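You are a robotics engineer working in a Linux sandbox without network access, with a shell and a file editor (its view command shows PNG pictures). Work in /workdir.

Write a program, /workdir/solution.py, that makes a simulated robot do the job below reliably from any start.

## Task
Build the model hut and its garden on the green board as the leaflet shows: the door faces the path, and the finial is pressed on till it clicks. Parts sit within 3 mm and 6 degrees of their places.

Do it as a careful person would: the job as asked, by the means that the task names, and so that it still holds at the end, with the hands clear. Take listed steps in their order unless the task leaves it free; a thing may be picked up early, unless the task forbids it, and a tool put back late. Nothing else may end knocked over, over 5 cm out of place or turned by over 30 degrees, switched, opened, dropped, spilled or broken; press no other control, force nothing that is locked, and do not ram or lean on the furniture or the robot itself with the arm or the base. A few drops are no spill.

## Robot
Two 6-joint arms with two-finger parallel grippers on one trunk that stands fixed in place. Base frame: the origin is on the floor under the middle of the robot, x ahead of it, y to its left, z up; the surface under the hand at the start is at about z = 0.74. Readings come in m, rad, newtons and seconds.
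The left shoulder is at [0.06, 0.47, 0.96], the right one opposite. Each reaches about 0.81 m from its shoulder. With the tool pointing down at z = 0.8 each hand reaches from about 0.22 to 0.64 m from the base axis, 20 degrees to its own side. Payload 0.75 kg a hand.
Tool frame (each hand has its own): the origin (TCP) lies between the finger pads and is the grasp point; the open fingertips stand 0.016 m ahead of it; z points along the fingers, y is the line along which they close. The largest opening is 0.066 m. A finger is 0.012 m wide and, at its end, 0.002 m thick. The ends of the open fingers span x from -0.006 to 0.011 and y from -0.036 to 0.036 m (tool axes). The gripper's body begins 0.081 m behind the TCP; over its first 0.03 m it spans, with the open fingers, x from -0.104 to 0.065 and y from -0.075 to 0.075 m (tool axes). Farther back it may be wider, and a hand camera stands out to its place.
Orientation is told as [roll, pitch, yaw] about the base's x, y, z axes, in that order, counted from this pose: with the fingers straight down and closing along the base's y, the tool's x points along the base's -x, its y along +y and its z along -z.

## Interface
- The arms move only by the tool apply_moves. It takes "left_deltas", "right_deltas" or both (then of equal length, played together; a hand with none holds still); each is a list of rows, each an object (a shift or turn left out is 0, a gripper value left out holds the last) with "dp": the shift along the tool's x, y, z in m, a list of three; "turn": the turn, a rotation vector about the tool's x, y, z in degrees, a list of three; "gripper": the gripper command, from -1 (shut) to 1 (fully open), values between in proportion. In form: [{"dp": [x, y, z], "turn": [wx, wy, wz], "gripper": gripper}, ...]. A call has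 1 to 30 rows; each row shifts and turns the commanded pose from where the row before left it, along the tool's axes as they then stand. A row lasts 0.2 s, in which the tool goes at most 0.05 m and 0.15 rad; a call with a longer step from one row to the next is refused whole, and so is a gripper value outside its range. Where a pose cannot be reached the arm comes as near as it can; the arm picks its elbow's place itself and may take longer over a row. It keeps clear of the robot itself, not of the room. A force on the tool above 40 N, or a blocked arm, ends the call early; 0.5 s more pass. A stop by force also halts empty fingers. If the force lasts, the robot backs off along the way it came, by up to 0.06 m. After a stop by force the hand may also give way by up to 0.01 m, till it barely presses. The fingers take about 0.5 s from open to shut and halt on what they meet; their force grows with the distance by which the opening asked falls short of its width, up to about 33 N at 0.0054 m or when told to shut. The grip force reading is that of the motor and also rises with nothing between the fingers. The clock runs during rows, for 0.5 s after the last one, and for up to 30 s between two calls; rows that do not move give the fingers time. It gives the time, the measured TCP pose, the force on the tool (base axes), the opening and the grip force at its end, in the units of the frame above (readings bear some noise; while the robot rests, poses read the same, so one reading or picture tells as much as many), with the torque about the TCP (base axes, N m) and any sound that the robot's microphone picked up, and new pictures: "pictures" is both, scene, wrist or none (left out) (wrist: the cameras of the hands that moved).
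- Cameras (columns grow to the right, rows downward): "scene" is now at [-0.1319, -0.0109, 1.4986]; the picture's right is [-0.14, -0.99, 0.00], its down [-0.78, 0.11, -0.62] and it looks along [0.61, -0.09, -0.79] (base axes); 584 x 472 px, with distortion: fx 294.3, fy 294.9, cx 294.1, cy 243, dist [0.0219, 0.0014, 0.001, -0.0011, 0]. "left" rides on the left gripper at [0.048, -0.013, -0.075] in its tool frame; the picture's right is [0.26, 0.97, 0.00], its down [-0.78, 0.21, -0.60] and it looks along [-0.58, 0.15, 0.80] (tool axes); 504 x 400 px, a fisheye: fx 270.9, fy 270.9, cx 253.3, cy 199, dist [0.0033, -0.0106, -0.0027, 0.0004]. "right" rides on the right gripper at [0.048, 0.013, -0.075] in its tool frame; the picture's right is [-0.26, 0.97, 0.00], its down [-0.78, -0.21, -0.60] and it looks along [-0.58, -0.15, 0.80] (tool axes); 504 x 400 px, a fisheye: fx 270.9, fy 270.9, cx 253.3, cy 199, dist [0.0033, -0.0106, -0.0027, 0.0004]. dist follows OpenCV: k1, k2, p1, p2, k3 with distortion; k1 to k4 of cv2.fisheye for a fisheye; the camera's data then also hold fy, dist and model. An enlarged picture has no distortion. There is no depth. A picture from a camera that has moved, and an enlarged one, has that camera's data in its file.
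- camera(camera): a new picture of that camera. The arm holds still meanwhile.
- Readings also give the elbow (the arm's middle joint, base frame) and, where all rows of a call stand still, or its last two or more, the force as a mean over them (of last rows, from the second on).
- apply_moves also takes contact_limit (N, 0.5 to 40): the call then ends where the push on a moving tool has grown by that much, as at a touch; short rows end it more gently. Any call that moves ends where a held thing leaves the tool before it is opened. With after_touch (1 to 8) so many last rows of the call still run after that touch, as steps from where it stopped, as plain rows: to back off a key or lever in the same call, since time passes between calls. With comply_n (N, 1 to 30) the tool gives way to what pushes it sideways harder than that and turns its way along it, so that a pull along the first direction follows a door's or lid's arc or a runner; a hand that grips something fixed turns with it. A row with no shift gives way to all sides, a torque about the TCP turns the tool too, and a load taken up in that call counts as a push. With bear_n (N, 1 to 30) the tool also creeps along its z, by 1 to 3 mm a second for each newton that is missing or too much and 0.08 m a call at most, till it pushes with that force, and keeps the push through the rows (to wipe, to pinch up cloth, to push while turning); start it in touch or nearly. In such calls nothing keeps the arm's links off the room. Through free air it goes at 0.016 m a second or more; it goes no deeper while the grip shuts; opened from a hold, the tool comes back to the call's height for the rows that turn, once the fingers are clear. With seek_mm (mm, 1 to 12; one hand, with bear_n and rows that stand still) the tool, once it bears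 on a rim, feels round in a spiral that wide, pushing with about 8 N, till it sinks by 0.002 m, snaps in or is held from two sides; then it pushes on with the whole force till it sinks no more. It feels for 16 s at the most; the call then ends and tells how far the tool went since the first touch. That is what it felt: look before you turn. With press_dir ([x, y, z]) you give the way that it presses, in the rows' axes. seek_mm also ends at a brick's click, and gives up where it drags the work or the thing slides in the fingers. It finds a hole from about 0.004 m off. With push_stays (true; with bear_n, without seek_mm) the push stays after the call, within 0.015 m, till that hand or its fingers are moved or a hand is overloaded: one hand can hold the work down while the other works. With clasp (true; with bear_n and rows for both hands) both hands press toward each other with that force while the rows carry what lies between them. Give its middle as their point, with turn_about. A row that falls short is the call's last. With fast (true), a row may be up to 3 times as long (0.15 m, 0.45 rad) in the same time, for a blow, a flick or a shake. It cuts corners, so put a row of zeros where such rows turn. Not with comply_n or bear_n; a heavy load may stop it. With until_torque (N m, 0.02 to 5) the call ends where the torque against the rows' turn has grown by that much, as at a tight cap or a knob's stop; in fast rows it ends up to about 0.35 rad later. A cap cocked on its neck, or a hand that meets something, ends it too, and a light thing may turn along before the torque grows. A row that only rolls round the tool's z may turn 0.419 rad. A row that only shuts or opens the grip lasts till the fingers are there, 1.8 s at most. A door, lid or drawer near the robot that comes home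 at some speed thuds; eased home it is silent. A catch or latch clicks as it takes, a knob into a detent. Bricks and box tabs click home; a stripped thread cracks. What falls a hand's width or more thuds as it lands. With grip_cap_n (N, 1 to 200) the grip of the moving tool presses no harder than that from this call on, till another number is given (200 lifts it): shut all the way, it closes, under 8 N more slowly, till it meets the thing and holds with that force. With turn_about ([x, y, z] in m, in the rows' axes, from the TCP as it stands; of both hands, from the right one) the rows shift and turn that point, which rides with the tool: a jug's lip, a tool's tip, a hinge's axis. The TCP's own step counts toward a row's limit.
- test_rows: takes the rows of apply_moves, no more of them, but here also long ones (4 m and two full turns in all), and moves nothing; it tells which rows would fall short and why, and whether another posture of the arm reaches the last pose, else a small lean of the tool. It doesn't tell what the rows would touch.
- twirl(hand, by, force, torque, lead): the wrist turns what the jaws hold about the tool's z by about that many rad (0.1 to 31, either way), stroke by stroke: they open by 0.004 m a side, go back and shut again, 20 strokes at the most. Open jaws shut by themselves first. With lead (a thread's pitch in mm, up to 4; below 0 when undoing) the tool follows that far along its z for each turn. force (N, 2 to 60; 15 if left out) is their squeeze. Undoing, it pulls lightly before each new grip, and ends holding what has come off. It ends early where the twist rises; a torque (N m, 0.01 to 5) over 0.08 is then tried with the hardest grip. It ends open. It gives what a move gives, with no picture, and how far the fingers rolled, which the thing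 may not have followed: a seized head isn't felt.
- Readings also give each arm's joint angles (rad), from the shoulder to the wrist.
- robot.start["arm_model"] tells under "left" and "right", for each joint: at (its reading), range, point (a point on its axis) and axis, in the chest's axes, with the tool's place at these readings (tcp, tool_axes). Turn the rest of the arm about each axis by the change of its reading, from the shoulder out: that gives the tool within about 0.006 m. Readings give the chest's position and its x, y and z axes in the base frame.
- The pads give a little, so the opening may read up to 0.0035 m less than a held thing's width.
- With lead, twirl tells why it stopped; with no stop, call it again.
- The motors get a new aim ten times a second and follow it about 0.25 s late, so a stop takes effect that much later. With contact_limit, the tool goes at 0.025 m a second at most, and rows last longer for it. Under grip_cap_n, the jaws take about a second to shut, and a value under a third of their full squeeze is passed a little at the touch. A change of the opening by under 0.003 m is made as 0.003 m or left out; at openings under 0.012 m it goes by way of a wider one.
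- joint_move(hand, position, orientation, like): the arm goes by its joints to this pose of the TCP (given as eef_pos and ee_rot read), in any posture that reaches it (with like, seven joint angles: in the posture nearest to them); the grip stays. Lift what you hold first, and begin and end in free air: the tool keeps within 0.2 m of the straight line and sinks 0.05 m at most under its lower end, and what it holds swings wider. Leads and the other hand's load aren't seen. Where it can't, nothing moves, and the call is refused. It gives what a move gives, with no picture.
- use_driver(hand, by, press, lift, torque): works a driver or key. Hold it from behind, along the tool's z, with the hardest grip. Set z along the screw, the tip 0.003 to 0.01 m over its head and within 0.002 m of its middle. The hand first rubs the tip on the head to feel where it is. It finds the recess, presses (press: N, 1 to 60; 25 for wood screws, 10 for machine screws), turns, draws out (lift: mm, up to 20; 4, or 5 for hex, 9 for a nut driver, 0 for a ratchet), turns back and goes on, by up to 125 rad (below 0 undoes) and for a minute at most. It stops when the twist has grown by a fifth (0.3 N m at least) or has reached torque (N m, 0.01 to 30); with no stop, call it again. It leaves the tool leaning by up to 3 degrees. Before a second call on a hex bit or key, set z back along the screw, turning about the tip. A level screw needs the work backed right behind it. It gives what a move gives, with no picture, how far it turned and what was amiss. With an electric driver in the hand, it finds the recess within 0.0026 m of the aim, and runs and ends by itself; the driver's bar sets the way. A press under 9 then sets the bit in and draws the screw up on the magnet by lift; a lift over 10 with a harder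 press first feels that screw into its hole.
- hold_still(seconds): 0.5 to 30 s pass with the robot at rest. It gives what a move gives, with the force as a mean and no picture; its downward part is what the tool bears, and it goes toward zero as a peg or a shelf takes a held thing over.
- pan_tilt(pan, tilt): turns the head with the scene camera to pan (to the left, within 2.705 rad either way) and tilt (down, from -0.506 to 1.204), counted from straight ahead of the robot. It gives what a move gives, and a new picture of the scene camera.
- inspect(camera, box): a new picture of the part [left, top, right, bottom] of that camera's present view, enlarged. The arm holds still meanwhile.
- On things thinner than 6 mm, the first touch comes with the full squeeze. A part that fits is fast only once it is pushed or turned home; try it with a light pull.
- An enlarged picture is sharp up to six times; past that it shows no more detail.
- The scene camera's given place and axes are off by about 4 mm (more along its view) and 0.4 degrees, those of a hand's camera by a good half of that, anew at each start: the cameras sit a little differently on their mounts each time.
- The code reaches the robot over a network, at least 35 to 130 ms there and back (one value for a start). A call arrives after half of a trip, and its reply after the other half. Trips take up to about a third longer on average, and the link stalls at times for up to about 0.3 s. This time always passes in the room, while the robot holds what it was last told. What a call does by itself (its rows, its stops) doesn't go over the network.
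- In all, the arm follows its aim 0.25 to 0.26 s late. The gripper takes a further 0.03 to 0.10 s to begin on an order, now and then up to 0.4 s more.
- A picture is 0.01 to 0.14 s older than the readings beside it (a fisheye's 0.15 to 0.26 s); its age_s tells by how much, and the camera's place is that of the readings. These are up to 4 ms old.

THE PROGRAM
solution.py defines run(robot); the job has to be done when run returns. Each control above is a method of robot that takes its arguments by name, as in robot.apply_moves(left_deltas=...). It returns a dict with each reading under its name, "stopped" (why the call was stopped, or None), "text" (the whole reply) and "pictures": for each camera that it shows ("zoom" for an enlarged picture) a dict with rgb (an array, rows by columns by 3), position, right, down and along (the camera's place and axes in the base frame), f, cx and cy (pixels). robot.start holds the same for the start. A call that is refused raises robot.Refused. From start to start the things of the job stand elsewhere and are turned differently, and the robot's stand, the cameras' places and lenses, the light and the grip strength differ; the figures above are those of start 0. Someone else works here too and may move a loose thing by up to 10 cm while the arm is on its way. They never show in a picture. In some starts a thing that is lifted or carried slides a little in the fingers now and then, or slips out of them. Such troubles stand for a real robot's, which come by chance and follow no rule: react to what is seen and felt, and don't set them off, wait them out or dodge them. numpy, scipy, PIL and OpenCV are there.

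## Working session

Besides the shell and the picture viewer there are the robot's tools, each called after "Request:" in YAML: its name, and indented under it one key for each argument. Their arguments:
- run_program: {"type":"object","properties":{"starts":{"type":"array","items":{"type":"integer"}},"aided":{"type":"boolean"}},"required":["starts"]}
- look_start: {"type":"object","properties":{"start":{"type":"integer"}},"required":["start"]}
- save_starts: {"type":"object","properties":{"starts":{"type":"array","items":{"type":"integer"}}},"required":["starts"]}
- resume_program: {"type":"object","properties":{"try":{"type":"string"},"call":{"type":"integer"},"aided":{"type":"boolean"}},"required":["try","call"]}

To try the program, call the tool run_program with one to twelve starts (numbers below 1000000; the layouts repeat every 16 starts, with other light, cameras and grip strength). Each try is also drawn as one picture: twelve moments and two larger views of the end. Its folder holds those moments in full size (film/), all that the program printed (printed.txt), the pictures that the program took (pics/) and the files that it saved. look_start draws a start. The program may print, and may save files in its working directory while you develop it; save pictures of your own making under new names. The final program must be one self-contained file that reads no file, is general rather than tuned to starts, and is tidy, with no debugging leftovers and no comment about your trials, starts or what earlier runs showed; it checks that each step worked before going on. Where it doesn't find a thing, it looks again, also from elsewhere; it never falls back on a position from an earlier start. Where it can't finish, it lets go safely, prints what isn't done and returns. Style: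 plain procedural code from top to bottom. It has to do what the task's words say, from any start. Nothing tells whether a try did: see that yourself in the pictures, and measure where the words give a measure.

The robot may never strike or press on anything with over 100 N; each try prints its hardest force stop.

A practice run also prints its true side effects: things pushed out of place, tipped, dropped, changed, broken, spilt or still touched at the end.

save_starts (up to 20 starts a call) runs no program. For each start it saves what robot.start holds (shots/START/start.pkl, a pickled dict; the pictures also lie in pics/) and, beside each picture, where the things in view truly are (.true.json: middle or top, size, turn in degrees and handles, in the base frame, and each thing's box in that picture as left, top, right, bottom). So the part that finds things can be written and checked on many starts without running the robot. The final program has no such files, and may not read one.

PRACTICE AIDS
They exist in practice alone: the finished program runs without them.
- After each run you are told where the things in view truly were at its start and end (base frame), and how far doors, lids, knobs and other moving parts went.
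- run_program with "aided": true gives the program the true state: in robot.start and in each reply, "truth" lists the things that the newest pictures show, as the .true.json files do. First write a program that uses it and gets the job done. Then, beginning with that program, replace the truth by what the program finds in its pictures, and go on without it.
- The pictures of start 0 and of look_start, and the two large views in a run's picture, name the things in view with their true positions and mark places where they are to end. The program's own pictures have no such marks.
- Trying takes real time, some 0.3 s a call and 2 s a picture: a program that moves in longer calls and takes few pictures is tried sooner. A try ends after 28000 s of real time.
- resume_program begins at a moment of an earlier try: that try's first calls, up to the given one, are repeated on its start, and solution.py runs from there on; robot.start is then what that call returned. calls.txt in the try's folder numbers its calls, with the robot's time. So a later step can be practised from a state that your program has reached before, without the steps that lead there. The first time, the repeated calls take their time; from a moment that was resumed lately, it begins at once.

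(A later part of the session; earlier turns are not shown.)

Request:
run_program:
  starts: [2000,2001,2002,2003,2004,2005,2006,2007,2008,2009,2010,2015]

```text
start 2000: the program ran to its end; ended at 5032 s after 3406 calls; force stops 0; side effects: none; picture: runs/031_start2000/film.png
truly, at the start (base frame, m): green garden board middle [0.44, -0.047, 0.75], turned -86.0 degrees; grooved corner post middle [0.52, 0.345, 0.784], turned -90.0 degrees; grooved corner post middle [0.52, 0.285, 0.784], turned -90.0 degrees; grooved corner post middle [0.52, 0.225, 0.784], turned -90.0 degrees; grooved corner post middle [0.52, 0.165, 0.784], turned -90.0 degrees; plain wall panel middle [0.455, 0.2, 0.779], turned -90.0 degrees; window wall panel middle [0.39, 0.31, 0.779], turned -90.0 degrees; window wall panel middle [0.455, 0.31, 0.779], turned -90.0 degrees; door wall panel middle [0.39, 0.2, 0.779], turned -90.0 degrees; large roof tier middle [0.476, -0.301, 0.765], turned -83.0 degrees; medium roof tier middle [0.312, -0.317, 0.761], turned -83.0 degrees; small roof tier middle [0.296, -0.456, 0.763], turned -83.0 degrees; tree trunk middle [0.538, -0.434, 0.791], turned -83.0 degrees; wide tree crown middle [0.406, -0.452, 0.756], turned -83.0 degrees; small tree crown middle [0.482, -0.441, 0.758], turned -83.0 degrees; rain barrel middle [0.27, 0.31, 0.765], turned -90.0 degrees
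truly, at the end (base frame, m): green garden board middle [0.44, -0.048, 0.75], turned -86.0 degrees; grooved corner post middle [0.427, 0.025, 0.79], turned -86.0 degrees; grooved corner post middle [0.432, -0.051, 0.79], turned -87.0 degrees; grooved corner post middle [0.508, -0.047, 0.79], turned -176.0 degrees; window wall panel middle [0.465, 0.028, 0.795], turned -177.0 degrees; window wall panel middle [0.256, -0.001, 0.744], turned -171.0 degrees; door wall panel middle [0.47, -0.049, 0.795], turned -176.0 degrees; large roof tier middle [0.467, -0.011, 0.843], turned 154.0 degrees; medium roof tier middle [0.468, -0.011, 0.867], turned 169.0 degrees; small roof tier middle [0.467, -0.011, 0.889], turned -146.0 degrees; tree trunk middle [0.497, -0.134, 0.797], turned -88.0 degrees; wide tree crown middle [0.497, -0.134, 0.817], turned -72.0 degrees; small tree crown middle [0.497, -0.135, 0.843], turned 119.0 degrees; rain barrel middle [0.264, 0.311, 0.765], turned -90.0 degrees; picket fence middle [0.355, 0.039, 0.771], turned 94.0 degrees; picket fence middle [0.318, 0.256, 0.765], turned -90.0 degrees
Not done: fence, fence, barrel

start 2001: the program ran to its end; ended at 2187 s after 1449 calls; force stops 0; side effects: none; picture: runs/031_start2001/film.png
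truly, at the start (base frame, m): green garden board middle [0.452, 0.008, 0.75], turned -8.0 degrees; grooved corner post middle [0.52, 0.395, 0.784], turned -90.0 degrees; grooved corner post middle [0.52, 0.335, 0.784], turned -90.0 degrees; grooved corner post middle [0.52, 0.275, 0.784], turned -90.0 degrees; grooved corner post middle [0.52, 0.215, 0.784], turned -90.0 degrees; plain wall panel middle [0.455, 0.25, 0.779], turned -90.0 degrees; window wall panel middle [0.39, 0.36, 0.779], turned -90.0 degrees; window wall panel middle [0.455, 0.36, 0.779], turned -90.0 degrees; door wall panel middle [0.39, 0.25, 0.779], turned -90.0 degrees; large roof tier middle [0.485, -0.231, 0.765], turned -93.0 degrees; medium roof tier middle [0.32, -0.217, 0.761], turned -93.0 degrees; small roof tier middle [0.28, -0.352, 0.763], turned -93.0 degrees; tree trunk middle [0.523, -0.373, 0.791], turned -93.0 degrees; wide tree crown middle [0.39, -0.367, 0.756], turned -93.0 degrees; small tree crown middle [0.466, -0.37, 0.758], turned -93.0 degrees; rain barrel middle [0.27, 0.36, 0.765], turned -90.0 degrees
truly, at the end (base frame, m): green garden board middle [0.452, 0.008, 0.75], turned -8.0 degrees; grooved corner post middle [0.378, 0.01, 0.79], turned -98.0 degrees; grooved corner post middle [0.389, 0.085, 0.79], turned -98.0 degrees; grooved corner post middle [0.453, -0.001, 0.79], turned -8.0 degrees; window wall panel middle [0.384, 0.049, 0.795], turned -98.0 degrees; door wall panel middle [0.416, 0.005, 0.795], turned -9.0 degrees; large roof tier middle [0.421, 0.043, 0.843], turned 171.0 degrees; medium roof tier middle [0.422, 0.043, 0.867], turned 139.0 degrees; small roof tier middle [0.422, 0.043, 0.889], turned 157.0 degrees; tree trunk middle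 [0.548, 0.046, 0.797], turned -6.0 degrees; wide tree crown middle [0.548, 0.047, 0.817], turned -55.0 degrees; small tree crown middle [0.548, 0.046, 0.843], turned 20.0 degrees; rain barrel middle [0.514, -0.024, 0.771], turned -145.0 degrees; picket fence middle [0.35, -0.058, 0.771], turned -8.0 degrees; picket fence middle [0.465, -0.075, 0.771], turned 172.0 degrees; picket fence middle [0.532, -0.084, 0.771], turned -8.0 degrees
The hut and its garden are built.

start 2002: the program ran to its end; ended at 1569 s after 1133 calls; force stops 0; side effects: none; picture: runs/031_start2002/film.png
truly, at the start (base frame, m): green garden board middle [0.43, 0.054, 0.75], turned -85.0 degrees; grooved corner post middle [0.52, 0.445, 0.784], turned -90.0 degrees; grooved corner post middle [0.52, 0.385, 0.784], turned -90.0 degrees; grooved corner post middle [0.52, 0.325, 0.784], turned -90.0 degrees; grooved corner post middle [0.52, 0.265, 0.784], turned -90.0 degrees; plain wall panel middle [0.455, 0.3, 0.779], turned -90.0 degrees; window wall panel middle [0.39, 0.41, 0.779], turned -90.0 degrees; window wall panel middle [0.455, 0.41, 0.779], turned -90.0 degrees; door wall panel middle [0.39, 0.3, 0.779], turned -90.0 degrees; large roof tier middle [0.508, -0.203, 0.765], turned -94.0 degrees; medium roof tier middle [0.343, -0.188, 0.761], turned -94.0 degrees; small roof tier middle [0.302, -0.322, 0.763], turned -94.0 degrees; tree trunk middle [0.544, -0.346, 0.791], turned -94.0 degrees; wide tree crown middle [0.411, -0.339, 0.756], turned -94.0 degrees; small tree crown middle [0.487, -0.342, 0.758], turned -94.0 degrees; rain barrel middle [0.27, 0.41, 0.765], turned -90.0 degrees
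truly, at the end (base frame, m): green garden board middle [0.43, 0.054, 0.75], turned -85.0 degrees; grooved corner post middle [0.415, 0.126, 0.79], turned -175.0 degrees; grooved corner post middle [0.422, 0.051, 0.79], turned -85.0 degrees; grooved corner post middle [0.498, 0.057, 0.79], turned 95.0 degrees; window wall panel middle [0.461, 0.054, 0.795], turned 4.0 degrees; door wall panel middle [0.419, 0.088, 0.795], turned -85.0 degrees; large roof tier middle [0.457, 0.092, 0.843], turned -131.0 degrees; medium roof tier middle [0.457, 0.091, 0.867], turned 169.0 degrees; small roof tier middle [0.456, 0.092, 0.889], turned -175.0 degrees; tree trunk middle [0.489, -0.031, 0.797], turned -100.0 degrees; wide tree crown middle [0.489, -0.03, 0.817], turned -176.0 degrees; small tree crown middle [0.489, -0.031, 0.843], turned 143.0 degrees; rain barrel middle [0.414, -0.013, 0.771], turned 79.0 degrees; picket fence middle [0.343, 0.14, 0.771], turned -85.0 degrees; picket fence middle [0.352, 0.023, 0.771], turned 94.0 degrees; picket fence middle [0.358, -0.044, 0.771], turned -85.0 degrees
The hut and its garden are built.

start 2003: the program ran to its end; ended at 1644 s after 1152 calls; force stops 0; side effects: none; picture: runs/031_start2003/film.png
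truly, at the start (base frame, m): green garden board middle [0.376, -0.059, 0.75], turned -87.0 degrees; grooved corner post middle [0.52, 0.345, 0.784], turned -90.0 degrees; grooved corner post middle [0.52, 0.285, 0.784], turned -90.0 degrees; grooved corner post middle [0.52, 0.225, 0.784], turned -90.0 degrees; grooved corner post middle [0.52, 0.165, 0.784], turned -90.0 degrees; plain wall panel middle [0.455, 0.2, 0.779], turned -90.0 degrees; window wall panel middle [0.39, 0.31, 0.779], turned -90.0 degrees; window wall panel middle [0.455, 0.31, 0.779], turned -90.0 degrees; door wall panel middle [0.39, 0.2, 0.779], turned -90.0 degrees; large roof tier middle [0.485, -0.3, 0.765], turned -90.0 degrees; medium roof tier middle [0.32, -0.295, 0.761], turned -90.0 degrees; small roof tier middle [0.287, -0.431, 0.763], turned -90.0 degrees; tree trunk middle [0.53, -0.44, 0.791], turned -90.0 degrees; wide tree crown middle [0.397, -0.441, 0.756], turned -90.0 degrees; small tree crown middle [0.473, -0.44, 0.758], turned -90.0 degrees; rain barrel middle [0.27, 0.31, 0.765], turned -90.0 degrees
truly, at the end (base frame, m): green garden board middle [0.376, -0.059, 0.75], turned -87.0 degrees; grooved corner post middle [0.365, 0.014, 0.79], turned -88.0 degrees; grooved corner post middle [0.441, 0.017, 0.79], turned 93.0 degrees; grooved corner post middle [0.368, -0.062, 0.79], turned 3.0 degrees; grooved corner post middle [0.444, -0.059, 0.79], turned -87.0 degrees; window wall panel middle [0.406, -0.06, 0.795], turned 3.0 degrees; door wall panel middle [0.367, -0.025, 0.795], turned -88.0 degrees; large roof tier middle [0.404, -0.024, 0.843], turned 95.0 degrees; medium roof tier middle [0.403, -0.023, 0.867], turned -148.0 degrees; small roof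 tier middle [0.403, -0.024, 0.889], turned 137.0 degrees; tree trunk middle [0.432, -0.146, 0.797], turned -103.0 degrees; wide tree crown middle [0.432, -0.146, 0.817], turned -88.0 degrees; small tree crown middle [0.432, -0.147, 0.843], turned -88.0 degrees; rain barrel middle [0.358, -0.126, 0.771], turned 106.0 degrees; picket fence middle [0.292, 0.029, 0.771], turned 93.0 degrees; picket fence middle [0.297, -0.088, 0.771], turned 92.0 degrees
The hut and its garden are built.

start 2004: the program ran to its end; ended at 1552 s after 1122 calls; force stops 0; side effects: none; picture: runs/031_start2004/film.png
truly, at the start (base frame, m): green garden board middle [0.426, 0.034, 0.75], turned -85.0 degrees; grooved corner post middle [0.52, 0.445, 0.784], turned -90.0 degrees; grooved corner post middle [0.52, 0.385, 0.784], turned -90.0 degrees; grooved corner post middle [0.52, 0.325, 0.784], turned -90.0 degrees; grooved corner post middle [0.52, 0.265, 0.784], turned -90.0 degrees; plain wall panel middle [0.455, 0.3, 0.779], turned -90.0 degrees; window wall panel middle [0.39, 0.41, 0.779], turned -90.0 degrees; window wall panel middle [0.455, 0.41, 0.779], turned -90.0 degrees; door wall panel middle [0.39, 0.3, 0.779], turned -90.0 degrees; large roof tier middle [0.498, -0.203, 0.765], turned -91.0 degrees; medium roof tier middle [0.333, -0.196, 0.761], turned -91.0 degrees; small roof tier middle [0.299, -0.332, 0.763], turned -91.0 degrees; tree trunk middle [0.542, -0.343, 0.791], turned -91.0 degrees; wide tree crown middle [0.409, -0.343, 0.756], turned -91.0 degrees; small tree crown middle [0.485, -0.343, 0.758], turned -91.0 degrees; rain barrel middle [0.27, 0.41, 0.765], turned -90.0 degrees
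truly, at the end (base frame, m): green garden board middle [0.426, 0.034, 0.75], turned -85.0 degrees; grooved corner post middle [0.412, 0.106, 0.79], turned -176.0 degrees; grooved corner post middle [0.418, 0.03, 0.79], turned -85.0 degrees; grooved corner post middle [0.494, 0.037, 0.79], turned 95.0 degrees; window wall panel middle [0.456, 0.034, 0.795], turned 5.0 degrees; door wall panel middle [0.415, 0.067, 0.795], turned -85.0 degrees; large roof tier middle [0.454, 0.072, 0.843], turned -175.0 degrees; medium roof tier middle [0.453, 0.072, 0.867], turned 154.0 degrees; small roof tier middle [0.453, 0.072, 0.889], turned -161.0 degrees; tree trunk middle [0.485, -0.051, 0.797], turned -102.0 degrees; wide tree crown middle [0.484, -0.052, 0.817], turned -161.0 degrees; small tree crown middle [0.484, -0.052, 0.843], turned 155.0 degrees; rain barrel middle [0.409, -0.034, 0.771], turned 35.0 degrees; picket fence middle [0.339, 0.119, 0.771], turned -85.0 degrees; picket fence middle [0.348, 0.003, 0.771], turned 95.0 degrees; picket fence middle [0.353, -0.065, 0.771], turned -85.0 degrees
The hut and its garden are built.

start 2005: the program ran to its end; ended at 1548 s after 1077 calls; force stops 0; side effects: none; picture: runs/031_start2005/film.png
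truly, at the start (base frame, m): green garden board middle [0.44, 0.065, 0.75], turned -180.0 degrees; grooved corner post middle [0.52, 0.445, 0.784], turned -90.0 degrees; grooved corner post middle [0.52, 0.385, 0.784], turned -90.0 degrees; grooved corner post middle [0.52, 0.325, 0.784], turned -90.0 degrees; grooved corner post middle [0.52, 0.265, 0.784], turned -90.0 degrees; plain wall panel middle [0.455, 0.3, 0.779], turned -90.0 degrees; window wall panel middle [0.39, 0.41, 0.779], turned -90.0 degrees; window wall panel middle [0.455, 0.41, 0.779], turned -90.0 degrees; door wall panel middle [0.39, 0.3, 0.779], turned -90.0 degrees; large roof tier middle [0.51, -0.216, 0.765], turned -98.0 degrees; medium roof tier middle [0.347, -0.187, 0.761], turned -98.0 degrees; small roof tier middle [0.295, -0.317, 0.763], turned -98.0 degrees; tree trunk middle [0.534, -0.361, 0.791], turned -98.0 degrees; wide tree crown middle [0.403, -0.343, 0.756], turned -98.0 degrees; small tree crown middle [0.478, -0.353, 0.758], turned -98.0 degrees; rain barrel middle [0.27, 0.41, 0.765], turned -90.0 degrees
truly, at the end (base frame, m): green garden board middle [0.44, 0.065, 0.75], turned -180.0 degrees; grooved corner post middle [0.514, -0.003, 0.79], turned 0.0 degrees; grooved corner post middle [0.437, 0.073, 0.79], turned -90.0 degrees; grooved corner post middle [0.438, -0.003, 0.79], turned 0.0 degrees; plain wall panel middle [0.477, -0.003, 0.795], turned 0.0 degrees; window wall panel middle [0.437, 0.036, 0.795], turned -91.0 degrees; door wall panel middle [0.475, 0.073, 0.795], turned -180.0 degrees; large roof tier middle [0.476, 0.036, 0.843], turned 165.0 degrees; medium roof tier middle [0.475, 0.036, 0.867], turned 165.0 degrees; small roof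 tier middle [0.475, 0.036, 0.889], turned -166.0 degrees; tree trunk middle [0.35, 0.013, 0.797], turned -89.0 degrees; wide tree crown middle [0.35, 0.012, 0.817], turned 120.0 degrees; small tree crown middle [0.35, 0.013, 0.843], turned -60.0 degrees; rain barrel middle [0.374, 0.087, 0.771], turned 14.0 degrees; picket fence middle [0.532, 0.145, 0.771], turned 0.0 degrees; picket fence middle [0.416, 0.145, 0.771], turned 0.0 degrees
The hut and its garden are built.

start 2006: the program ran to its end; ended at 1630 s after 1201 calls; force stops 0; side effects: none; picture: runs/031_start2006/film.png
truly, at the start (base frame, m): green garden board middle [0.447, 0.038, 0.75], turned -175.0 degrees; grooved corner post middle [0.62, 0.395, 0.784], turned -90.0 degrees; grooved corner post middle [0.62, 0.335, 0.784], turned -90.0 degrees; grooved corner post middle [0.62, 0.275, 0.784], turned -90.0 degrees; grooved corner post middle [0.62, 0.215, 0.784], turned -90.0 degrees; plain wall panel middle [0.555, 0.25, 0.779], turned -90.0 degrees; window wall panel middle [0.49, 0.36, 0.779], turned -90.0 degrees; window wall panel middle [0.555, 0.36, 0.779], turned -90.0 degrees; door wall panel middle [0.49, 0.25, 0.779], turned -90.0 degrees; large roof tier middle [0.597, -0.267, 0.765], turned -96.0 degrees; medium roof tier middle [0.433, -0.246, 0.761], turned -96.0 degrees; small roof tier middle [0.387, -0.378, 0.763], turned -96.0 degrees; tree trunk middle [0.628, -0.411, 0.791], turned -96.0 degrees; wide tree crown middle [0.495, -0.399, 0.756], turned -96.0 degrees; small tree crown middle [0.571, -0.406, 0.758], turned -96.0 degrees; rain barrel middle [0.37, 0.36, 0.765], turned -90.0 degrees
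truly, at the end (base frame, m): green garden board middle [0.447, 0.038, 0.75], turned -175.0 degrees; grooved corner post middle [0.526, -0.023, 0.79], turned -85.0 degrees; grooved corner post middle [0.444, 0.046, 0.79], turned -86.0 degrees; grooved corner post middle [0.449, -0.03, 0.79], turned -174.0 degrees; plain wall panel middle [0.488, -0.026, 0.795], turned 5.0 degrees; window wall panel middle [0.447, 0.009, 0.795], turned -86.0 degrees; door wall panel middle [0.482, 0.049, 0.795], turned -175.0 degrees; large roof tier middle [0.484, 0.012, 0.843], turned -131.0 degrees; medium roof tier middle [0.484, 0.012, 0.867], turned 155.0 degrees; small roof tier middle [0.483, 0.012, 0.889], turned -176.0 degrees; tree trunk middle [0.362, -0.021, 0.797], turned -85.0 degrees; wide tree crown middle [0.362, -0.021, 0.817], turned 125.0 degrees; small tree crown middle [0.361, -0.021, 0.843], turned -71.0 degrees; rain barrel middle [0.38, 0.055, 0.771], turned 20.0 degrees; picket fence middle [0.532, 0.125, 0.771], turned 4.0 degrees; picket fence middle [0.416, 0.116, 0.771], turned 5.0 degrees
The hut and its garden are built.

start 2007: the program ran to its end; ended at 312 s after 127 calls; force stops 0; side effects: none; picture: runs/031_start2007/film.png
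truly, at the start (base frame, m): green garden board middle [0.507, 0.002, 0.75], turned -89.0 degrees; grooved corner post middle [0.62, 0.395, 0.784], turned -90.0 degrees; grooved corner post middle [0.62, 0.335, 0.784], turned -90.0 degrees; grooved corner post middle [0.62, 0.275, 0.784], turned -90.0 degrees; grooved corner post middle [0.62, 0.215, 0.784], turned -90.0 degrees; plain wall panel middle [0.555, 0.25, 0.779], turned -90.0 degrees; window wall panel middle [0.49, 0.36, 0.779], turned -90.0 degrees; window wall panel middle [0.555, 0.36, 0.779], turned -90.0 degrees; door wall panel middle [0.49, 0.25, 0.779], turned -90.0 degrees; large roof tier middle [0.596, -0.268, 0.765], turned -97.0 degrees; medium roof tier middle [0.433, -0.244, 0.761], turned -97.0 degrees; small roof tier middle [0.385, -0.375, 0.763], turned -97.0 degrees; tree trunk middle [0.625, -0.412, 0.791], turned -97.0 degrees; wide tree crown middle [0.493, -0.398, 0.756], turned -97.0 degrees; small tree crown middle [0.569, -0.405, 0.758], turned -97.0 degrees; rain barrel middle [0.37, 0.36, 0.765], turned -90.0 degrees
truly, at the end (base frame, m): green garden board middle [0.578, -0.026, 0.75], turned -90.0 degrees; grooved corner post middle [0.571, 0.047, 0.79], turned -1.0 degrees; grooved corner post middle [0.62, 0.335, 0.784], turned -90.0 degrees; grooved corner post middle [0.62, 0.275, 0.784], turned -90.0 degrees; grooved corner post middle [0.62, 0.215, 0.784], turned -90.0 degrees; plain wall panel middle [0.555, 0.25, 0.779], turned -90.0 degrees; window wall panel middle [0.49, 0.36, 0.779], turned -90.0 degrees; window wall panel middle [0.555, 0.36, 0.779], turned -90.0 degrees; door wall panel middle [0.49, 0.25, 0.779], turned -90.0 degrees; large roof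 tier middle [0.596, -0.268, 0.765], turned -97.0 degrees; medium roof tier middle [0.433, -0.244, 0.761], turned -97.0 degrees; small roof tier middle [0.385, -0.375, 0.763], turned -97.0 degrees; tree trunk middle [0.625, -0.412, 0.791], turned -97.0 degrees; wide tree crown middle [0.493, -0.398, 0.756], turned -97.0 degrees; small tree crown middle [0.569, -0.405, 0.758], turned -97.0 degrees; rain barrel middle [0.37, 0.36, 0.765], turned -90.0 degrees
Not done: post, post, post, door wall, window wall, window wall, plain wall, large roof, medium roof, small roof, finial, trunk, wide crown, small crown, fence, fence, fence, barrel, click of the finial

start 2008: the program ran to its end; ended at 2202 s after 1428 calls; force stops 0; side effects: none; picture: runs/031_start2008/film.png
truly, at the start (base frame, m): green garden board middle [0.446, 0.059, 0.75], turned -2.0 degrees; grooved corner post middle [0.573, 0.445, 0.784], turned -91.0 degrees; grooved corner post middle [0.572, 0.385, 0.784], turned -91.0 degrees; grooved corner post middle [0.572, 0.326, 0.784], turned -91.0 degrees; grooved corner post middle [0.571, 0.266, 0.784], turned -91.0 degrees; plain wall panel middle [0.506, 0.301, 0.779], turned -91.0 degrees; window wall panel middle [0.443, 0.412, 0.779], turned -91.0 degrees; window wall panel middle [0.508, 0.411, 0.779], turned -91.0 degrees; door wall panel middle [0.441, 0.302, 0.779], turned -91.0 degrees; large roof tier middle [0.555, -0.2, 0.765], turned -101.0 degrees; medium roof tier middle [0.394, -0.163, 0.761], turned -101.0 degrees; small roof tier middle [0.335, -0.29, 0.763], turned -101.0 degrees; tree trunk middle [0.572, -0.347, 0.791], turned -101.0 degrees; wide tree crown middle [0.441, -0.321, 0.756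], turned -101.0 degrees; small tree crown middle [0.516, -0.335, 0.758], turned -101.0 degrees; rain barrel middle [0.323, 0.414, 0.765], turned -91.0 degrees
truly, at the end (base frame, m): green garden board middle [0.417, 0.062, 0.75], turned 1.0 degrees; grooved corner post middle [0.345, 0.053, 0.79], turned -179.0 degrees; grooved corner post middle [0.342, 0.129, 0.79], turned -179.0 degrees; grooved corner post middle [0.421, 0.054, 0.79], turned -89.0 degrees; window wall panel middle [0.344, 0.092, 0.795], turned -88.0 degrees; door wall panel middle [0.384, 0.054, 0.795], turned 2.0 degrees; large roof tier middle [0.381, 0.091, 0.843], turned -134.0 degrees; medium roof tier middle [0.381, 0.091, 0.867], turned 166.0 degrees; small roof tier middle [0.381, 0.091, 0.889], turned -134.0 degrees; tree trunk middle [0.506, 0.117, 0.797], turned -165.0 degrees; wide tree crown middle [0.505, 0.118, 0.817], turned 46.0 degrees; small tree crown middle [0.506, 0.117, 0.843], turned 98.0 degrees; rain barrel middle [0.483, 0.042, 0.771], turned 61.0 degrees; picket fence middle [0.327, -0.02, 0.771], turned 1.0 degrees; picket fence middle [0.444, -0.017, 0.771], turned 2.0 degrees; picket fence middle [0.511, -0.016, 0.771], turned 1.0 degrees
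The hut and its garden are built.

start 2009: the program ran to its end; ended at 1853 s after 1334 calls; force stops 0; side effects: none; picture: runs/031_start2009/film.png
truly, at the start (base frame, m): green garden board middle [0.423, -0.109, 0.75], turned -15.0 degrees; grooved corner post middle [0.52, 0.295, 0.784], turned -90.0 degrees; grooved corner post middle [0.52, 0.235, 0.784], turned -90.0 degrees; grooved corner post middle [0.52, 0.175, 0.784], turned -90.0 degrees; grooved corner post middle [0.52, 0.115, 0.784], turned -90.0 degrees; plain wall panel middle [0.455, 0.15, 0.779], turned -90.0 degrees; window wall panel middle [0.39, 0.26, 0.779], turned -90.0 degrees; window wall panel middle [0.455, 0.26, 0.779], turned -90.0 degrees; door wall panel middle [0.39, 0.15, 0.779], turned -90.0 degrees; large roof tier middle [0.479, -0.352, 0.765], turned -80.0 degrees; medium roof tier middle [0.316, -0.377, 0.761], turned -80.0 degrees; small roof tier middle [0.308, -0.516, 0.763], turned -80.0 degrees; tree trunk middle [0.548, -0.482, 0.791], turned -80.0 degrees; wide tree crown middle [0.418, -0.507, 0.756], turned -80.0 degrees; small tree crown middle [0.492, -0.492, 0.758], turned -80.0 degrees; rain barrel middle [0.27, 0.26, 0.765], turned -90.0 degrees
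truly, at the end (base frame, m): green garden board middle [0.423, -0.109, 0.75], turned -15.0 degrees; grooved corner post middle [0.35, -0.098, 0.79], turned -15.0 degrees; grooved corner post middle [0.371, -0.024, 0.79], turned -15.0 degrees; grooved corner post middle [0.424, -0.117, 0.79], turned -104.0 degrees; window wall panel middle [0.36, -0.061, 0.795], turned -105.0 degrees; door wall panel middle [0.388, -0.108, 0.795], turned -14.0 degrees; large roof tier middle [0.398, -0.071, 0.843], turned -91.0 degrees; medium roof tier middle [0.398, -0.07, 0.867], turned -61.0 degrees; small roof tier middle [0.398, -0.07, 0.889], turned 136.0 degrees; tree trunk middle [0.524, -0.082, 0.797], turned -90.0 degrees; wide tree crown middle [0.523, -0.083, 0.817], turned -90.0 degrees; small tree crown middle [0.523, -0.083, 0.843], turned 0.0 degrees; rain barrel middle [0.481, -0.147, 0.771], turned -135.0 degrees; picket fence middle [0.313, -0.163, 0.771], turned 165.0 degrees; picket fence middle [0.426, -0.192, 0.771], turned 165.0 degrees; picket fence middle [0.491, -0.21, 0.771], turned -15.0 degrees
The hut and its garden are built.

start 2010: the program ran to its end; ended at 2142 s after 1464 calls; force stops 0; side effects: none; picture: runs/031_start2010/film.png
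truly, at the start (base frame, m): green garden board middle [0.484, 0.0, 0.75], turned 26.0 degrees; grooved corner post middle [0.57, 0.395, 0.784], turned -90.0 degrees; grooved corner post middle [0.57, 0.335, 0.784], turned -90.0 degrees; grooved corner post middle [0.57, 0.275, 0.784], turned -90.0 degrees; grooved corner post middle [0.57, 0.215, 0.784], turned -90.0 degrees; plain wall panel middle [0.505, 0.25, 0.779], turned -90.0 degrees; window wall panel middle [0.44, 0.36, 0.779], turned -90.0 degrees; window wall panel middle [0.505, 0.36, 0.779], turned -90.0 degrees; door wall panel middle [0.44, 0.25, 0.779], turned -90.0 degrees; large roof tier middle [0.533, -0.247, 0.765], turned -87.0 degrees; medium roof tier middle [0.368, -0.25, 0.761], turned -87.0 degrees; small roof tier middle [0.341, -0.387, 0.763], turned -87.0 degrees; tree trunk middle [0.584, -0.385, 0.791], turned -87.0 degrees; wide tree crown middle [0.452, -0.392, 0.756], turned -87.0 degrees; small tree crown middle [0.527, -0.388, 0.758], turned -87.0 degrees; rain barrel middle [0.32, 0.36, 0.765], turned -90.0 degrees
truly, at the end (base frame, m): green garden board middle [0.46, 0.007, 0.75], turned 6.0 degrees; grooved corner post middle [0.389, -0.01, 0.79], turned -84.0 degrees; grooved corner post middle [0.38, 0.066, 0.79], turned -84.0 degrees; grooved corner post middle [0.464, -0.001, 0.79], turned -84.0 degrees; window wall panel middle [0.384, 0.028, 0.795], turned -83.0 degrees; door wall panel middle [0.427, -0.006, 0.795], turned 6.0 degrees; large roof tier middle [0.424, 0.032, 0.843], turned -175.0 degrees; medium roof tier middle [0.423, 0.032, 0.867], turned 156.0 degrees; small roof tier middle [0.423, 0.033, 0.889], turned 156.0 degrees; tree trunk middle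 [0.544, 0.068, 0.797], turned -9.0 degrees; wide tree crown middle [0.544, 0.068, 0.817], turned -84.0 degrees; small tree crown middle [0.545, 0.068, 0.843], turned -9.0 degrees; rain barrel middle [0.528, -0.008, 0.771], turned -84.0 degrees; picket fence middle [0.378, -0.083, 0.771], turned 6.0 degrees; picket fence middle [0.493, -0.07, 0.771], turned 6.0 degrees; picket fence middle [0.561, -0.063, 0.771], turned 6.0 degrees
The hut and its garden are built.

start 2015: the program ran to its end; ended at 2362 s after 1499 calls; force stops 0; side effects: none; picture: runs/031_start2015/film.png
truly, at the start (base frame, m): green garden board middle [0.521, 0.098, 0.75], turned 11.0 degrees; grooved corner post middle [0.62, 0.495, 0.784], turned -90.0 degrees; grooved corner post middle [0.62, 0.435, 0.784], turned -90.0 degrees; grooved corner post middle [0.62, 0.375, 0.784], turned -90.0 degrees; grooved corner post middle [0.62, 0.315, 0.784], turned -90.0 degrees; plain wall panel middle [0.555, 0.35, 0.779], turned -90.0 degrees; window wall panel middle [0.49, 0.46, 0.779], turned -90.0 degrees; window wall panel middle [0.555, 0.46, 0.779], turned -90.0 degrees; door wall panel middle [0.49, 0.35, 0.779], turned -90.0 degrees; large roof tier middle [0.595, -0.156, 0.765], turned -93.0 degrees; medium roof tier middle [0.431, -0.141, 0.761], turned -93.0 degrees; small roof tier middle [0.39, -0.275, 0.763], turned -93.0 degrees; tree trunk middle [0.632, -0.298, 0.791], turned -93.0 degrees; wide tree crown middle [0.499, -0.292, 0.756], turned -93.0 degrees; small tree crown middle [0.575, -0.295, 0.758], turned -93.0 degrees; rain barrel middle [0.37, 0.46, 0.765], turned -90.0 degrees
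truly, at the end (base frame, m): green garden board middle [0.497, 0.091, 0.75], turned -13.0 degrees; grooved corner post middle [0.424, 0.101, 0.79], turned 77.0 degrees; grooved corner post middle [0.441, 0.174, 0.79], turned 77.0 degrees; grooved corner post middle [0.498, 0.083, 0.79], turned 77.0 degrees; window wall panel middle [0.432, 0.137, 0.795], turned -104.0 degrees; door wall panel middle [0.46, 0.092, 0.795], turned -13.0 degrees; large roof tier middle [0.469, 0.13, 0.843], turned -120.0 degrees; medium roof tier middle [0.469, 0.129, 0.867], turned 173.0 degrees; small roof tier middle [0.468, 0.129, 0.889], turned -167.0 degrees; tree trunk middle [0.596, 0.122, 0.797], turned 88.0 degrees; wide tree crown middle [0.596, 0.122, 0.817], turned -13.0 degrees; small tree crown middle [0.595, 0.121, 0.843], turned -102.0 degrees; rain barrel middle [0.555, 0.055, 0.771], turned -179.0 degrees; picket fence middle [0.388, 0.035, 0.771], turned 167.0 degrees; picket fence middle [0.502, 0.008, 0.771], turned 166.0 degrees; picket fence middle [0.567, -0.008, 0.771], turned -13.0 degrees
The hut and its garden are built.
```

```bash
cd /workdir && python3 dev/s.py 031 | cut -c1-520
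```

```text
2000 po po po pov po do wiv wi wi pl la me sm fiP tr wi sm0 sm fe fevv15 fevv15 fevv15 fevv15 fevv15 fevv15 | t5032  Not done: fence, fence, barrel
    72 c364 L window wall/0: via s0 F82 False [0.0 0.0 0.0] F88 F91 F94 F97 F100 F103 F106 F109 <111 seek True window wall[434.7 -9.3 760.0][0.0 0.0 94.5]> {!FAIL}
    201 c975 R small crown/-6: F204 GRASPFAIL w55.9 <209 seek True small crown[498.0 -385.1 744.0][0.0 -0.0 0.0]> {!FAIL}
    224 c1090 L fence/-18: via s9 s9 s9 s9 s9 s9 s8 False [2.2 11.5 0.4] via s9 s9 s10 s9 s9 s9 s8 False [2.7 12.7 0.9] <250 set_aside> s2 True [0.4 -0.0 0.0] <255 seek True fence[327.4 254.8 744.3][-0.0 0.1 -89.7]> {!FAIL}
    255 c1473 L fence/-18: via s9 s9 s9 s9 s8 s8 s8 False [1.9 10.8 0.8] via s9 s9 s8 s9 s9 s8 s9 False [2.2 11.7 0.7] <278 set_aside> s2 True [0.6 -0.0 0.4] <283 seek True fence[327.1 254.1 744.3][0.2 0.2 -90.1]> {!FAIL}
    283 c1860 L fence/-18: via s8 s9 s9 s9 s9 s8 s9 False [4.2 10.6 0.5] via s8 s9 s9 s8 s9 s8 s8 False [1.1 10.0 0.8] <307 set_aside> s2 True [0.3 -0.0 0.2] <312 seek True fence[324.9 254.8 744.3][0.1 0.2 -89.7]> {!FAIL}
    312 c2252 L fence/-18: via s8 s9 s9 s9 s8 s9 s8 False [2.5 10.5 0.5] via s9 s9 s9 s8 s9 s8 s9 False [2.4 10.9 0.3] <335 set_aside> s2 True [0.2 -0.1 0.4] <340 seek True fence[324.7 255.2 744.2][-0.1 0.0 -90.3]> {!FAIL}
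    340 c2633 L fence/-18: via s9 s9 s8 s9 s9 s8 s8 False [2.5 11.2 0.4] via s9 s9 s9 s8 s9 s9 s8 False [3.5 10.3 0.7] <365 set_aside> s2 True [0.4 -0.0 0.1] <370 seek True fence[323.5 255.5 744.3][0.0 0.1 -90.0]> {!FAIL}
    370 c3018 L fence/-18: via s9 s8 s9 s9 s9 s9 s8 False [0.6 10.9 1.6] via s9 s9 s9 s8 s9 s9 s8 False [3.5 10.2 0.9] <394 set_aside> s2 True [0.4 -0.0 0.2] <399 seek True fence[322.8 255.6 744.3][0.0 0.1 -90.2]> {!FAIL}
2001 po po po2 po do wi wi pl la me sm fiP trv tr wiv wi smv sm fe fev fe fev fe bav ba | t2187  OK
2002 po po po po do wi wi pl la me sm fiP tr wi sm fe fe fe ba | t1569  OK
2003 po po po po do wi wi pl la0 la me sm fiP tr wi sm fe fe fe bav ba | t1644  OK
    99 c504 R large roof/-12: GRASPFAIL w44.0 <105 seek True large roof[461.2 -333.6 744.2][-0.0 0.2 -92.1]> {!FAIL}
2004 po po po po do wi wi pl la me sm fiP tr wi sm fe fe fe ba | t1552 la[1.8 0.6 0.1] OK
2005 po po po po do wi wi pl la me sm fiP tr wi sm fe fe fe ba | t1548  OK
2006 po pov po po po do wi wi plv pl la me sm fiP tr wi sm fe fe fe ba | t1630  OK
2007 bo0 po | t312  Not done: post, post, post, door wall, window wall, window wall, plain wall, large roof, medium roof, small roof, finial, trunk, wide crown, small crown, fence, fence, fence, barrel, click of the finial
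    25 c59 L board/-16: F28 GRASPFAIL w66.0
    30 c70 L post/-36: s4 True [0.0 -0.0 0.2] {!FAIL} {!FAIL} {!FAIL} {!FAIL} {!FAIL} {!FAIL}
    goal left[409.5 59.5 739.8][0.0 -0.0 -1.7]
    slide  [414.7 65.0 740.0][0.0 0.0 0.6]
2008 bo0 po po po po do wi wi pl la me sm fiP trv tr wiv wi sm0 smv sm fe fev fe fev fe bav ba | t2202  OK
    185 c939 R small crown/-24: F188 GRASPFAIL w56.0 <193 seek True small crown[537.5 -255.7 744.0][0.0 0.0 -0.0]> {!FAIL}
2009 po po pov po po do wiv wi wi pl la me sm fiP tr wi sm fev fe fev fe fe bav ba | t1853  OK
    goal left[452.0 -4.1 739.8][-0.0 -0.0 1.5]
    slide  [460.0 3.7 740.0][0.0 0.0 2.0]
2010 bo0 po po po po do wi wi pl la me sm fiP trv tr wiv wi smv sm fev fe fev fe fev fe bav ba | t2142 la[1.7 0.6 0.2] OK
    goal left[458.3 104.2 739.9][-0.0 0.0 -12.3]
    slide  [455.4 105.7 740.0][0.0 0.0 -13.4]
    goal left[508.3 104.9 739.9][-0.1 0.1 -12.4]
    slide  [502.7 101.2 740.0][0.0 0.0 -12.8]
2015 bo0 po po po po do wi wi pl la me0 me sm fiP trv tr wiv wi2 smv sm fe fev fe fe2 bav ba | t2362  OK
    111 c611 L medium roof/-42: {stopped in row 8 (left hand): the held thing left the tool; the comman} LIFTFAIL <116 seek True medium roof[439.9 -138.8 744.0][0.0 -0.0 -92.9]> {!FAIL}
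```

```bash
cd /workdir && grep -v "  cr " runs/031_start2007/log.txt | tail -n +24 | cut -c1-220
```

```text
24 c57 t140 fit ['l'] True 0.2s board 0.98/274 [0.2 0.2 -0.0][-0.0 -0.0 -0.0] | leaflet=0.00/29
25 c59 t146 fit ['s'] True 0.4s board 0.98/356 [0.0 -0.0 -0.0][-0.0 0.0 0.0] |
25 c59 t146 > draw_near [504.2 0.9 739.9][-0.0 0.0 -89.1]
25 c59 t146 > grasp left board tilt -16
26 c64 t183 fit ['l', 'l', 's'] False 0.6s board 0.07/688 [0.0 0.0 0.0][0.0 0.0 0.0] | board=0.07/688
27 c64 t183 fit ['l', 'l', 's'] False 0.8s board 0.10/694 [0.0 0.0 0.0][0.0 0.0 0.0] | board=0.10/694
28 c64 t183 fit ['l', 'l', 's'] False 0.9s board 0.27/642 [0.0 0.0 0.0][0.0 0.0 0.0] | board=0.27/642
28 c64 t183 < grasp False w66.0 [533.0 78.1 769.6][117.7 119.6 -16.6]
28 c64 t183 > withdraw 
28 c67 t196 < withdraw None 
28 c67 t196 > seek board[504 1 740]
29 c68 t196 fit ['s'] False 0.4s board 0.04/351 [0.0 0.0 0.0][0.0 0.0 0.0] |
30 c70 t196 fit ['s'] True 0.4s board 0.94/335 [1.3 1.3 -0.0][-0.0 0.0 -2.7] |
30 c70 t196 < seek True board[574.8 -27.5 740.0][-0.0 0.0 -90.9]
30 c70 t196 < draw_near None [574.8 -27.5 740.0][-0.0 0.0 -90.9]
30 c70 t196 DUMP post
30 c70 t196 > grasp left post tilt -36
31 c75 t233 fit ['l', 'l', 's'] True 1.1s post 0.84/107 [1.2 2.4 -0.1][-0.1 -0.1 -0.1] | finial=0.29/17
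31 c75 t233 > line_up [-6.2 1.9 36.5][0.4 0.6 -0.1]
31 c77 t238 < line_up True [1.0 -0.8 14.7][-0.2 -0.4 -0.2]
32 c80 t238 fit ['l', 'l', 's'] True 0.8s post 0.97/103 [0.1 0.2 -0.1][-0.0 -0.0 -0.0] |
32 c85 t247 < grasp True w19.2 [0.2 0.0 0.4][-0.0 0.3 0.0]
32 c85 t247 > lift 
33 c94 t257 fit ['l', 'l', 's'] True 1.1s post 0.97/140 [-0.4 -0.3 -0.6][-0.1 -0.3 -0.2] | finial=0.24/15
33 c94 t257 < lift True 
33 c94 t257 > place post
34 c98 t266 fit ['l', 'l', 's'] True 0.7s post 0.90/157 [-0.5 -0.4 -0.6][0.0 -0.2 -0.1] board 0.98/527 [0.0 0.2 -0.0][-0.0 0.0 -0.1] |
34 c98 t266 > line_up [-0.0 1.7 18.8][1.5 -0.2 0.1]
34 c99 t269 < line_up True [-0.4 2.0 7.8][-0.0 0.4 0.2]
35 c102 t269 fit ['l', 'l', 's'] True 0.5s post 0.90/154 [-0.1 -0.0 -0.1][0.0 -0.1 0.0] board 0.98/511 [0.1 0.0 -0.0][-0.0 0.0 0.0] |
35 c102 t269 > sink [-0.4 1.9 8.3][-0.0 0.3 0.2]
35 c118 t295 < sink 0.0035 [0.5 -0.9 -6.5][0.2 0.3 -0.1]
36 c121 t295 fit ['l', 'l', 's'] True 0.6s post 0.83/103 [-0.5 0.1 -2.0][0.1 0.3 -0.0] |
37 c126 t301 fit ['l', 'l', 's'] True 0.6s post 0.94/157 [-0.1 0.1 -0.0][-0.1 -0.1 -0.0] board 0.96/648 [-0.2 0.1 -0.0][-0.0 -0.0 0.1] |
37 c126 t301 < place True [0.0 -0.0 0.2]
37 c126 t301 DUMP post
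37 c126 t301 !FAIL
37 c126 t301 DUMP post
37 c126 t301 !FAIL
37 c126 t301 DUMP post
37 c126 t301 !FAIL
37 c126 t301 DUMP post
37 c126 t301 !FAIL
37 c126 t301 DUMP post
37 c126 t301 !FAIL
37 c126 t301 DUMP post
37 c126 t301 !FAIL
37 c127 t312 END po[0.0 -0.0 0.2]
```

```bash
cd /workdir && awk '$1>=72 && $1<=135' runs/031_start2000/log.txt | grep -v "  cr " | grep -v "line_up" | cut -c1-200 | head -120
```

```text
72 c364 t566 fit ['l', 'l', 's'] True 0.9s door wall 0.83/141 [-0.2 0.2 -0.1][0.1 -0.5 0.5] board 0.93/1075 [-0.0 0.0 0.0][-0.0 0.0 -0.0] |
72 c364 t566 < place True [0.3 -0.1 0.5]
72 c364 t566 DUMP window wall
72 c364 t566 > grasp left window wall tilt 0
73 c369 t578 fit ['l', 'l', 's'] True 0.8s window wall 0.76/177 [0.0 -0.1 0.0][0.0 0.0 -0.0] |
74 c373 t582 fit ['l', 'l', 's'] True 0.4s window wall 0.83/194 [-0.0 0.0 0.0][0.0 -0.0 -0.0] |
74 c377 t590 < grasp True w4.8 [-0.4 0.0 -0.4][-0.0 0.1 0.0]
74 c377 t590 > lift 
75 c385 t598 fit ['l', 'l', 's'] True 0.9s window wall 0.88/143 [1.2 0.0 0.5][0.2 -0.3 -0.2] |
75 c385 t598 < lift True 
75 c385 t598 > place window wall via
76 c389 t606 fit ['l', 'l', 's'] True 0.5s window wall 0.78/110 [-0.0 -0.1 0.1][0.0 -0.0 0.0] board 0.92/148 [0.1 0.1 -0.0][0.0 0.0 -0.1] |
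77 c393 t609 fit ['l', 'l', 's'] True 0.4s window wall 0.76/119 [-0.3 0.1 -0.1][0.1 0.1 0.0] board 0.76/133 [-0.1 -0.1 -0.0][0.0 0.0 0.0] | window w=0.08/26 fence=0.32/17 finial=0.27/28
77 c393 t609 > sink [1.3 -0.0 8.4][0.0 0.1 -0.1]
77 c397 t616 < sink 0.0005 [-0.4 0.1 0.5][-0.3 -0.0 0.3]
78 c400 t616 fit ['l', 'l', 's'] True 0.5s window wall 0.65/103 [-0.2 -0.1 -0.1][-0.0 0.2 0.0] |
79 c400 t616 fit ['l', 'l', 's'] True 0.6s window wall 0.55/97 [-0.1 -0.9 -0.2][-0.6 -0.2 0.1] |
80 c400 t616 fit ['l', 'l', 's'] False 0.6s window wall 0.48/100 [0.0 0.0 0.0][0.0 0.0 0.0] |
81 c405 t623 fit ['l', 'l', 's'] False 0.6s window wall 0.09/139 [0.0 0.0 0.0][0.0 0.0 0.0] board 0.58/349 [0.0 0.0 0.0][0.0 0.0 0.0] | window w=0.09/139
82 c405 t623 fit ['l', 'l', 's'] False 0.6s window wall 0.08/158 [0.0 0.0 0.0][0.0 0.0 0.0] board 0.55/366 [0.0 0.0 0.0][0.0 0.0 0.0] | window w=0.08/158
83 c405 t623 fit ['l', 'l', 's'] False 0.6s window wall 0.18/98 [0.0 0.0 0.0][0.0 0.0 0.0] board 0.67/308 [0.0 0.0 0.0][0.0 0.0 0.0] | window w=0.18/98
83 c405 t623 < place False [0.0 0.0 0.0]
83 c405 t623 > withdraw 
83 c408 t635 < withdraw None 
83 c408 t635 > review 
83 c408 t635 > seek board[446 -48 740]
84 c409 t635 fit ['s'] True 0.3s board 0.90/489 [-0.1 -0.0 -0.0][-0.0 0.0 0.0] |
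84 c409 t635 < seek True board[445.5 -47.9 739.8][0.0 0.1 -86.1]
85 c411 t635 fit ['s', 's'] True 0.4s  | window w=0.00/35
85 c411 t635 < review None ['window wall', 'window wall']
85 c411 t635 > seek window wall[262 -5 740]
86 c412 t635 fit ['s'] False 0.2s window wall 0.06/51 [0.0 0.0 0.0][0.0 0.0 0.0] |
87 c414 t635 fit ['s'] False 0.3s window wall 0.26/46 [0.0 0.0 0.0][0.0 0.0 0.0] |
88 c415 t635 fit ['s'] False 0.2s window wall 0.16/41 [0.0 0.0 0.0][0.0 0.0 0.0] |
89 c416 t635 fit ['s'] False 0.2s window wall 0.16/49 [0.0 0.0 0.0][0.0 0.0 0.0] |
90 c417 t635 fit ['s'] False 0.2s window wall 0.28/68 [0.0 0.0 0.0][0.0 0.0 0.0] |
91 c419 t644 fit ['r'] False 0.2s window wall 0.03/83 [0.0 0.0 0.0][0.0 0.0 0.0] |
92 c421 t644 fit ['r'] False 0.2s window wall 0.10/32 [0.0 0.0 0.0][0.0 0.0 0.0] |
93 c422 t644 fit ['r'] False 0.1s window wall 0.32/14 [0.0 0.0 0.0][0.0 0.0 0.0] |
94 c423 t644 fit ['r'] False 0.2s window wall 0.14/32 [0.0 0.0 0.0][0.0 0.0 0.0] |
95 c424 t644 fit ['r'] False 0.2s window wall 0.01/17 [0.0 0.0 0.0][0.0 0.0 0.0] |
96 c426 t650 fit ['r'] False 0.2s window wall 0.12/152 [0.0 0.0 0.0][0.0 0.0 0.0] |
97 c428 t650 fit ['r'] False 0.1s window wall 0.29/7 [0.0 0.0 0.0][0.0 0.0 0.0] |
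98 c429 t650 fit ['r'] False 0.1s window wall 0.23/10 [0.0 0.0 0.0][0.0 0.0 0.0] |
99 c430 t650 fit ['r'] False 0.2s window wall 0.00/1 [0.0 0.0 0.0][0.0 0.0 0.0] |
100 c431 t650 fit ['r'] False 0.2s window wall 0.65/3 [0.0 0.0 0.0][0.0 0.0 0.0] |
101 c434 t661 fit ['r'] False 0.1s window wall 0.07/116 [0.0 0.0 0.0][0.0 0.0 0.0] |
102 c436 t661 fit ['r'] False 0.1s window wall 0.27/47 [0.0 0.0 0.0][0.0 0.0 0.0] |
103 c437 t661 fit ['r'] False 0.1s window wall 0.25/58 [0.0 0.0 0.0][0.0 0.0 0.0] |
104 c438 t661 fit ['r'] False 0.1s window wall 0.10/48 [0.0 0.0 0.0][0.0 0.0 0.0] |
105 c439 t661 fit ['r'] False 0.2s window wall 0.10/48 [0.0 0.0 0.0][0.0 0.0 0.0] |
106 c442 t670 fit ['s'] False 0.2s window wall 0.18/41 [0.0 0.0 0.0][0.0 0.0 0.0] |
107 c443 t670 fit ['s'] False 0.2s window wall 0.18/41 [0.0 0.0 0.0][0.0 0.0 0.0] |
108 c444 t670 fit ['s'] False 0.2s window wall 0.16/41 [0.0 0.0 0.0][0.0 0.0 0.0] |
109 c445 t670 fit ['s'] False 0.3s window wall 0.15/43 [0.0 0.0 0.0][0.0 0.0 0.0] |
110 c447 t670 fit ['s'] True 0.3s window wall 0.79/15 [0.4 -6.1 0.0][0.0 0.0 0.3] |
111 c448 t670 fit ['s'] True 0.2s window wall 0.86/18 [-0.0 -5.7 0.0][0.0 0.0 0.6] |
111 c448 t670 < seek True window wall[434.7 -9.3 760.0][0.0 0.0 94.5]
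111 c448 t670 !FAIL
111 c448 t670 DUMP window wall
111 c448 t670 > grasp right window wall tilt -18
112 c453 t682 fit ['r', 'r', 's'] True 0.8s window wall 1.00/58 [0.0 -0.2 -0.0][0.0 -0.0 0.3] |
113 c457 t685 fit ['r', 'r', 's'] True 0.6s window wall 0.98/48 [0.5 0.0 -0.0][-0.0 0.0 -0.0] |
113 c464 t698 < grasp True w4.8 [0.8 0.0 1.4][-0.0 -0.5 0.0]
113 c464 t698 > lift 
114 c470 t703 fit ['r', 'r', 's'] True 0.6s window wall 0.53/40 [-0.0 0.4 -0.1][0.0 -0.3 -0.2] | door wal=0.28/68
115 c470 t703 fit ['r', 'r', 's'] True 0.6s window wall 0.89/42 [-4.0 0.4 -0.2][-0.0 0.0 -0.3] | door wal=0.32/64
115 c470 t703 < lift True 
115 c470 t703 > place window wall
116 c474 t710 fit ['r', 'r', 's'] True 0.9s window wall 0.73/161 [-1.0 0.4 0.2][0.0 0.0 -0.2] board 0.89/801 [-0.0 0.1 0.0][-0.0 -0.0 -0.0] | door wal=0.07/61
117 c474 t710 fit ['r', 'r', 's'] True 0.9s window wall 0.75/159 [-1.1 0.1 0.7][-0.1 -0.3 -0.7] board 0.88/801 [-0.0 0.1 0.0][-0.0 -0.0 -0.0] | door wal=0.07/61
118 c474 t710 fit ['r', 'r', 's'] True 0.9s window wall 0.75/160 [-1.3 0.1 1.5][-0.2 -0.5 -0.9] board 0.89/801 [-0.0 0.1 0.0][-0.0 -0.0 -0.0] | door wal=0.07/61
119 c478 t716 fit ['r', 'r', 's'] True 0.6s window wall 0.76/165 [-0.1 -0.2 0.2][0.0 0.0 0.0] board 0.87/795 [-0.1 -0.0 0.0][-0.0 -0.0 0.0] | door wal=0.09/71
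119 c478 t716 > sink [-1.2 0.8 11.7][0.1 -0.1 -0.3]
119 c486 t730 > has_slid 
120 c489 t730 fit ['r', 'r', 's'] True 0.6s window wall 0.74/131 [0.1 0.4 0.3][0.0 -0.2 0.0] | door wal=0.09/77
121 c489 t730 fit ['r', 'r', 's'] True 0.6s window wall 0.74/130 [0.2 0.5 0.5][0.0 -0.3 0.1] | door wal=0.08/76
122 c489 t730 fit ['r', 'r', 's'] True 0.6s window wall 0.63/128 [0.0 -0.8 1.4][-0.7 -0.9 -1.5] | door wal=0.07/77
122 c489 t730 < has_slid False 
122 c491 t735 > has_slid 
123 c494 t735 fit ['r', 'r', 's'] True 0.6s window wall 0.73/106 [-0.4 0.2 0.0][0.1 0.1 0.0] | post=0.33/91 door wal=0.05/87
124 c494 t735 fit ['r', 'r', 's'] True 0.6s window wall 0.75/104 [-0.6 0.3 0.2][0.1 0.3 -0.0] | post=0.32/91 door wal=0.05/87
125 c494 t735 fit ['r', 'r', 's'] True 0.7s window wall 0.65/104 [4.2 -2.7 2.9][-2.0 -4.4 -1.6] | post=0.31/96 post=0.32/42 door wal=0.06/88
125 c494 t735 < has_slid False 
125 c496 t741 > has_slid 
126 c499 t741 fit ['r', 'r', 's'] True 0.6s window wall 0.70/105 [-0.6 0.3 0.5][0.0 0.2 0.1] | door wal=0.08/95
127 c499 t741 fit ['r', 'r', 's'] True 0.7s window wall 0.68/105 [-0.3 0.3 0.7][0.0 -0.1 0.2] | door wal=0.08/95
128 c499 t741 fit ['r', 'r', 's'] True 0.6s window wall 0.66/91 [7.6 -3.7 2.2][-2.9 -6.0 -0.4] | door wal=0.08/95
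128 c499 t741 < has_slid False 
128 c506 t754 < sink 0.0035 [-1.0 0.5 -66.5][-0.0 0.6 0.4]
129 c509 t754 fit ['r', 'r', 's'] True 0.9s window wall 0.80/33 [-0.1 0.1 0.3][0.0 0.0 -0.0] | door wal=0.07/124
130 c514 t760 fit ['r', 'r', 's'] True 0.9s window wall 0.70/114 [0.0 -0.1 0.1][-0.1 0.1 0.8] board 0.84/1025 [-0.0 0.0 0.0][-0.0 -0.0 0.0] | door wal=0.08/92
131 c514 t760 fit ['r', 'r', 's'] True 1.0s window wall 0.73/116 [0.5 -0.6 -0.2][-0.6 0.6 0.9] board 0.84/1032 [-0.0 0.0 0.0][-0.0 -0.0 0.0] | door wal=0.09/92
132 c514 t760 fit ['r', 'r', 's'] True 1.0s window wall 0.67/98 [2.0 -0.5 -1.4][-0.4 -0.2 1.1] board 0.84/1015 [-0.0 0.0 0.0][-0.0 -0.0 0.0] | door wal=0.07/92
132 c514 t760 < place True [0.1 0.1 0.7]
132 c514 t760 DUMP window wall
132 c514 t760 > grasp left window wall tilt -18
133 c520 t775 fit ['l', 'l', 's'] True 0.7s window wall 0.81/206 [0.0 -0.0 0.0][-0.0 -0.0 0.0] |
134 c524 t779 fit ['l', 'l', 's'] True 0.5s window wall 0.78/198 [-0.0 0.0 -0.0][-0.0 -0.0 0.0] |
134 c528 t786 < grasp True w4.8 [0.9 0.0 -0.9][-0.0 0.7 0.0]
134 c528 t786 > lift 
135 c536 t795 fit ['l', 'l', 's'] True 0.8s window wall 0.85/172 [0.9 0.3 0.2][0.1 -0.2 0.0] |
135 c536 t795 < lift True 
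135 c536 t795 > place window wall
```

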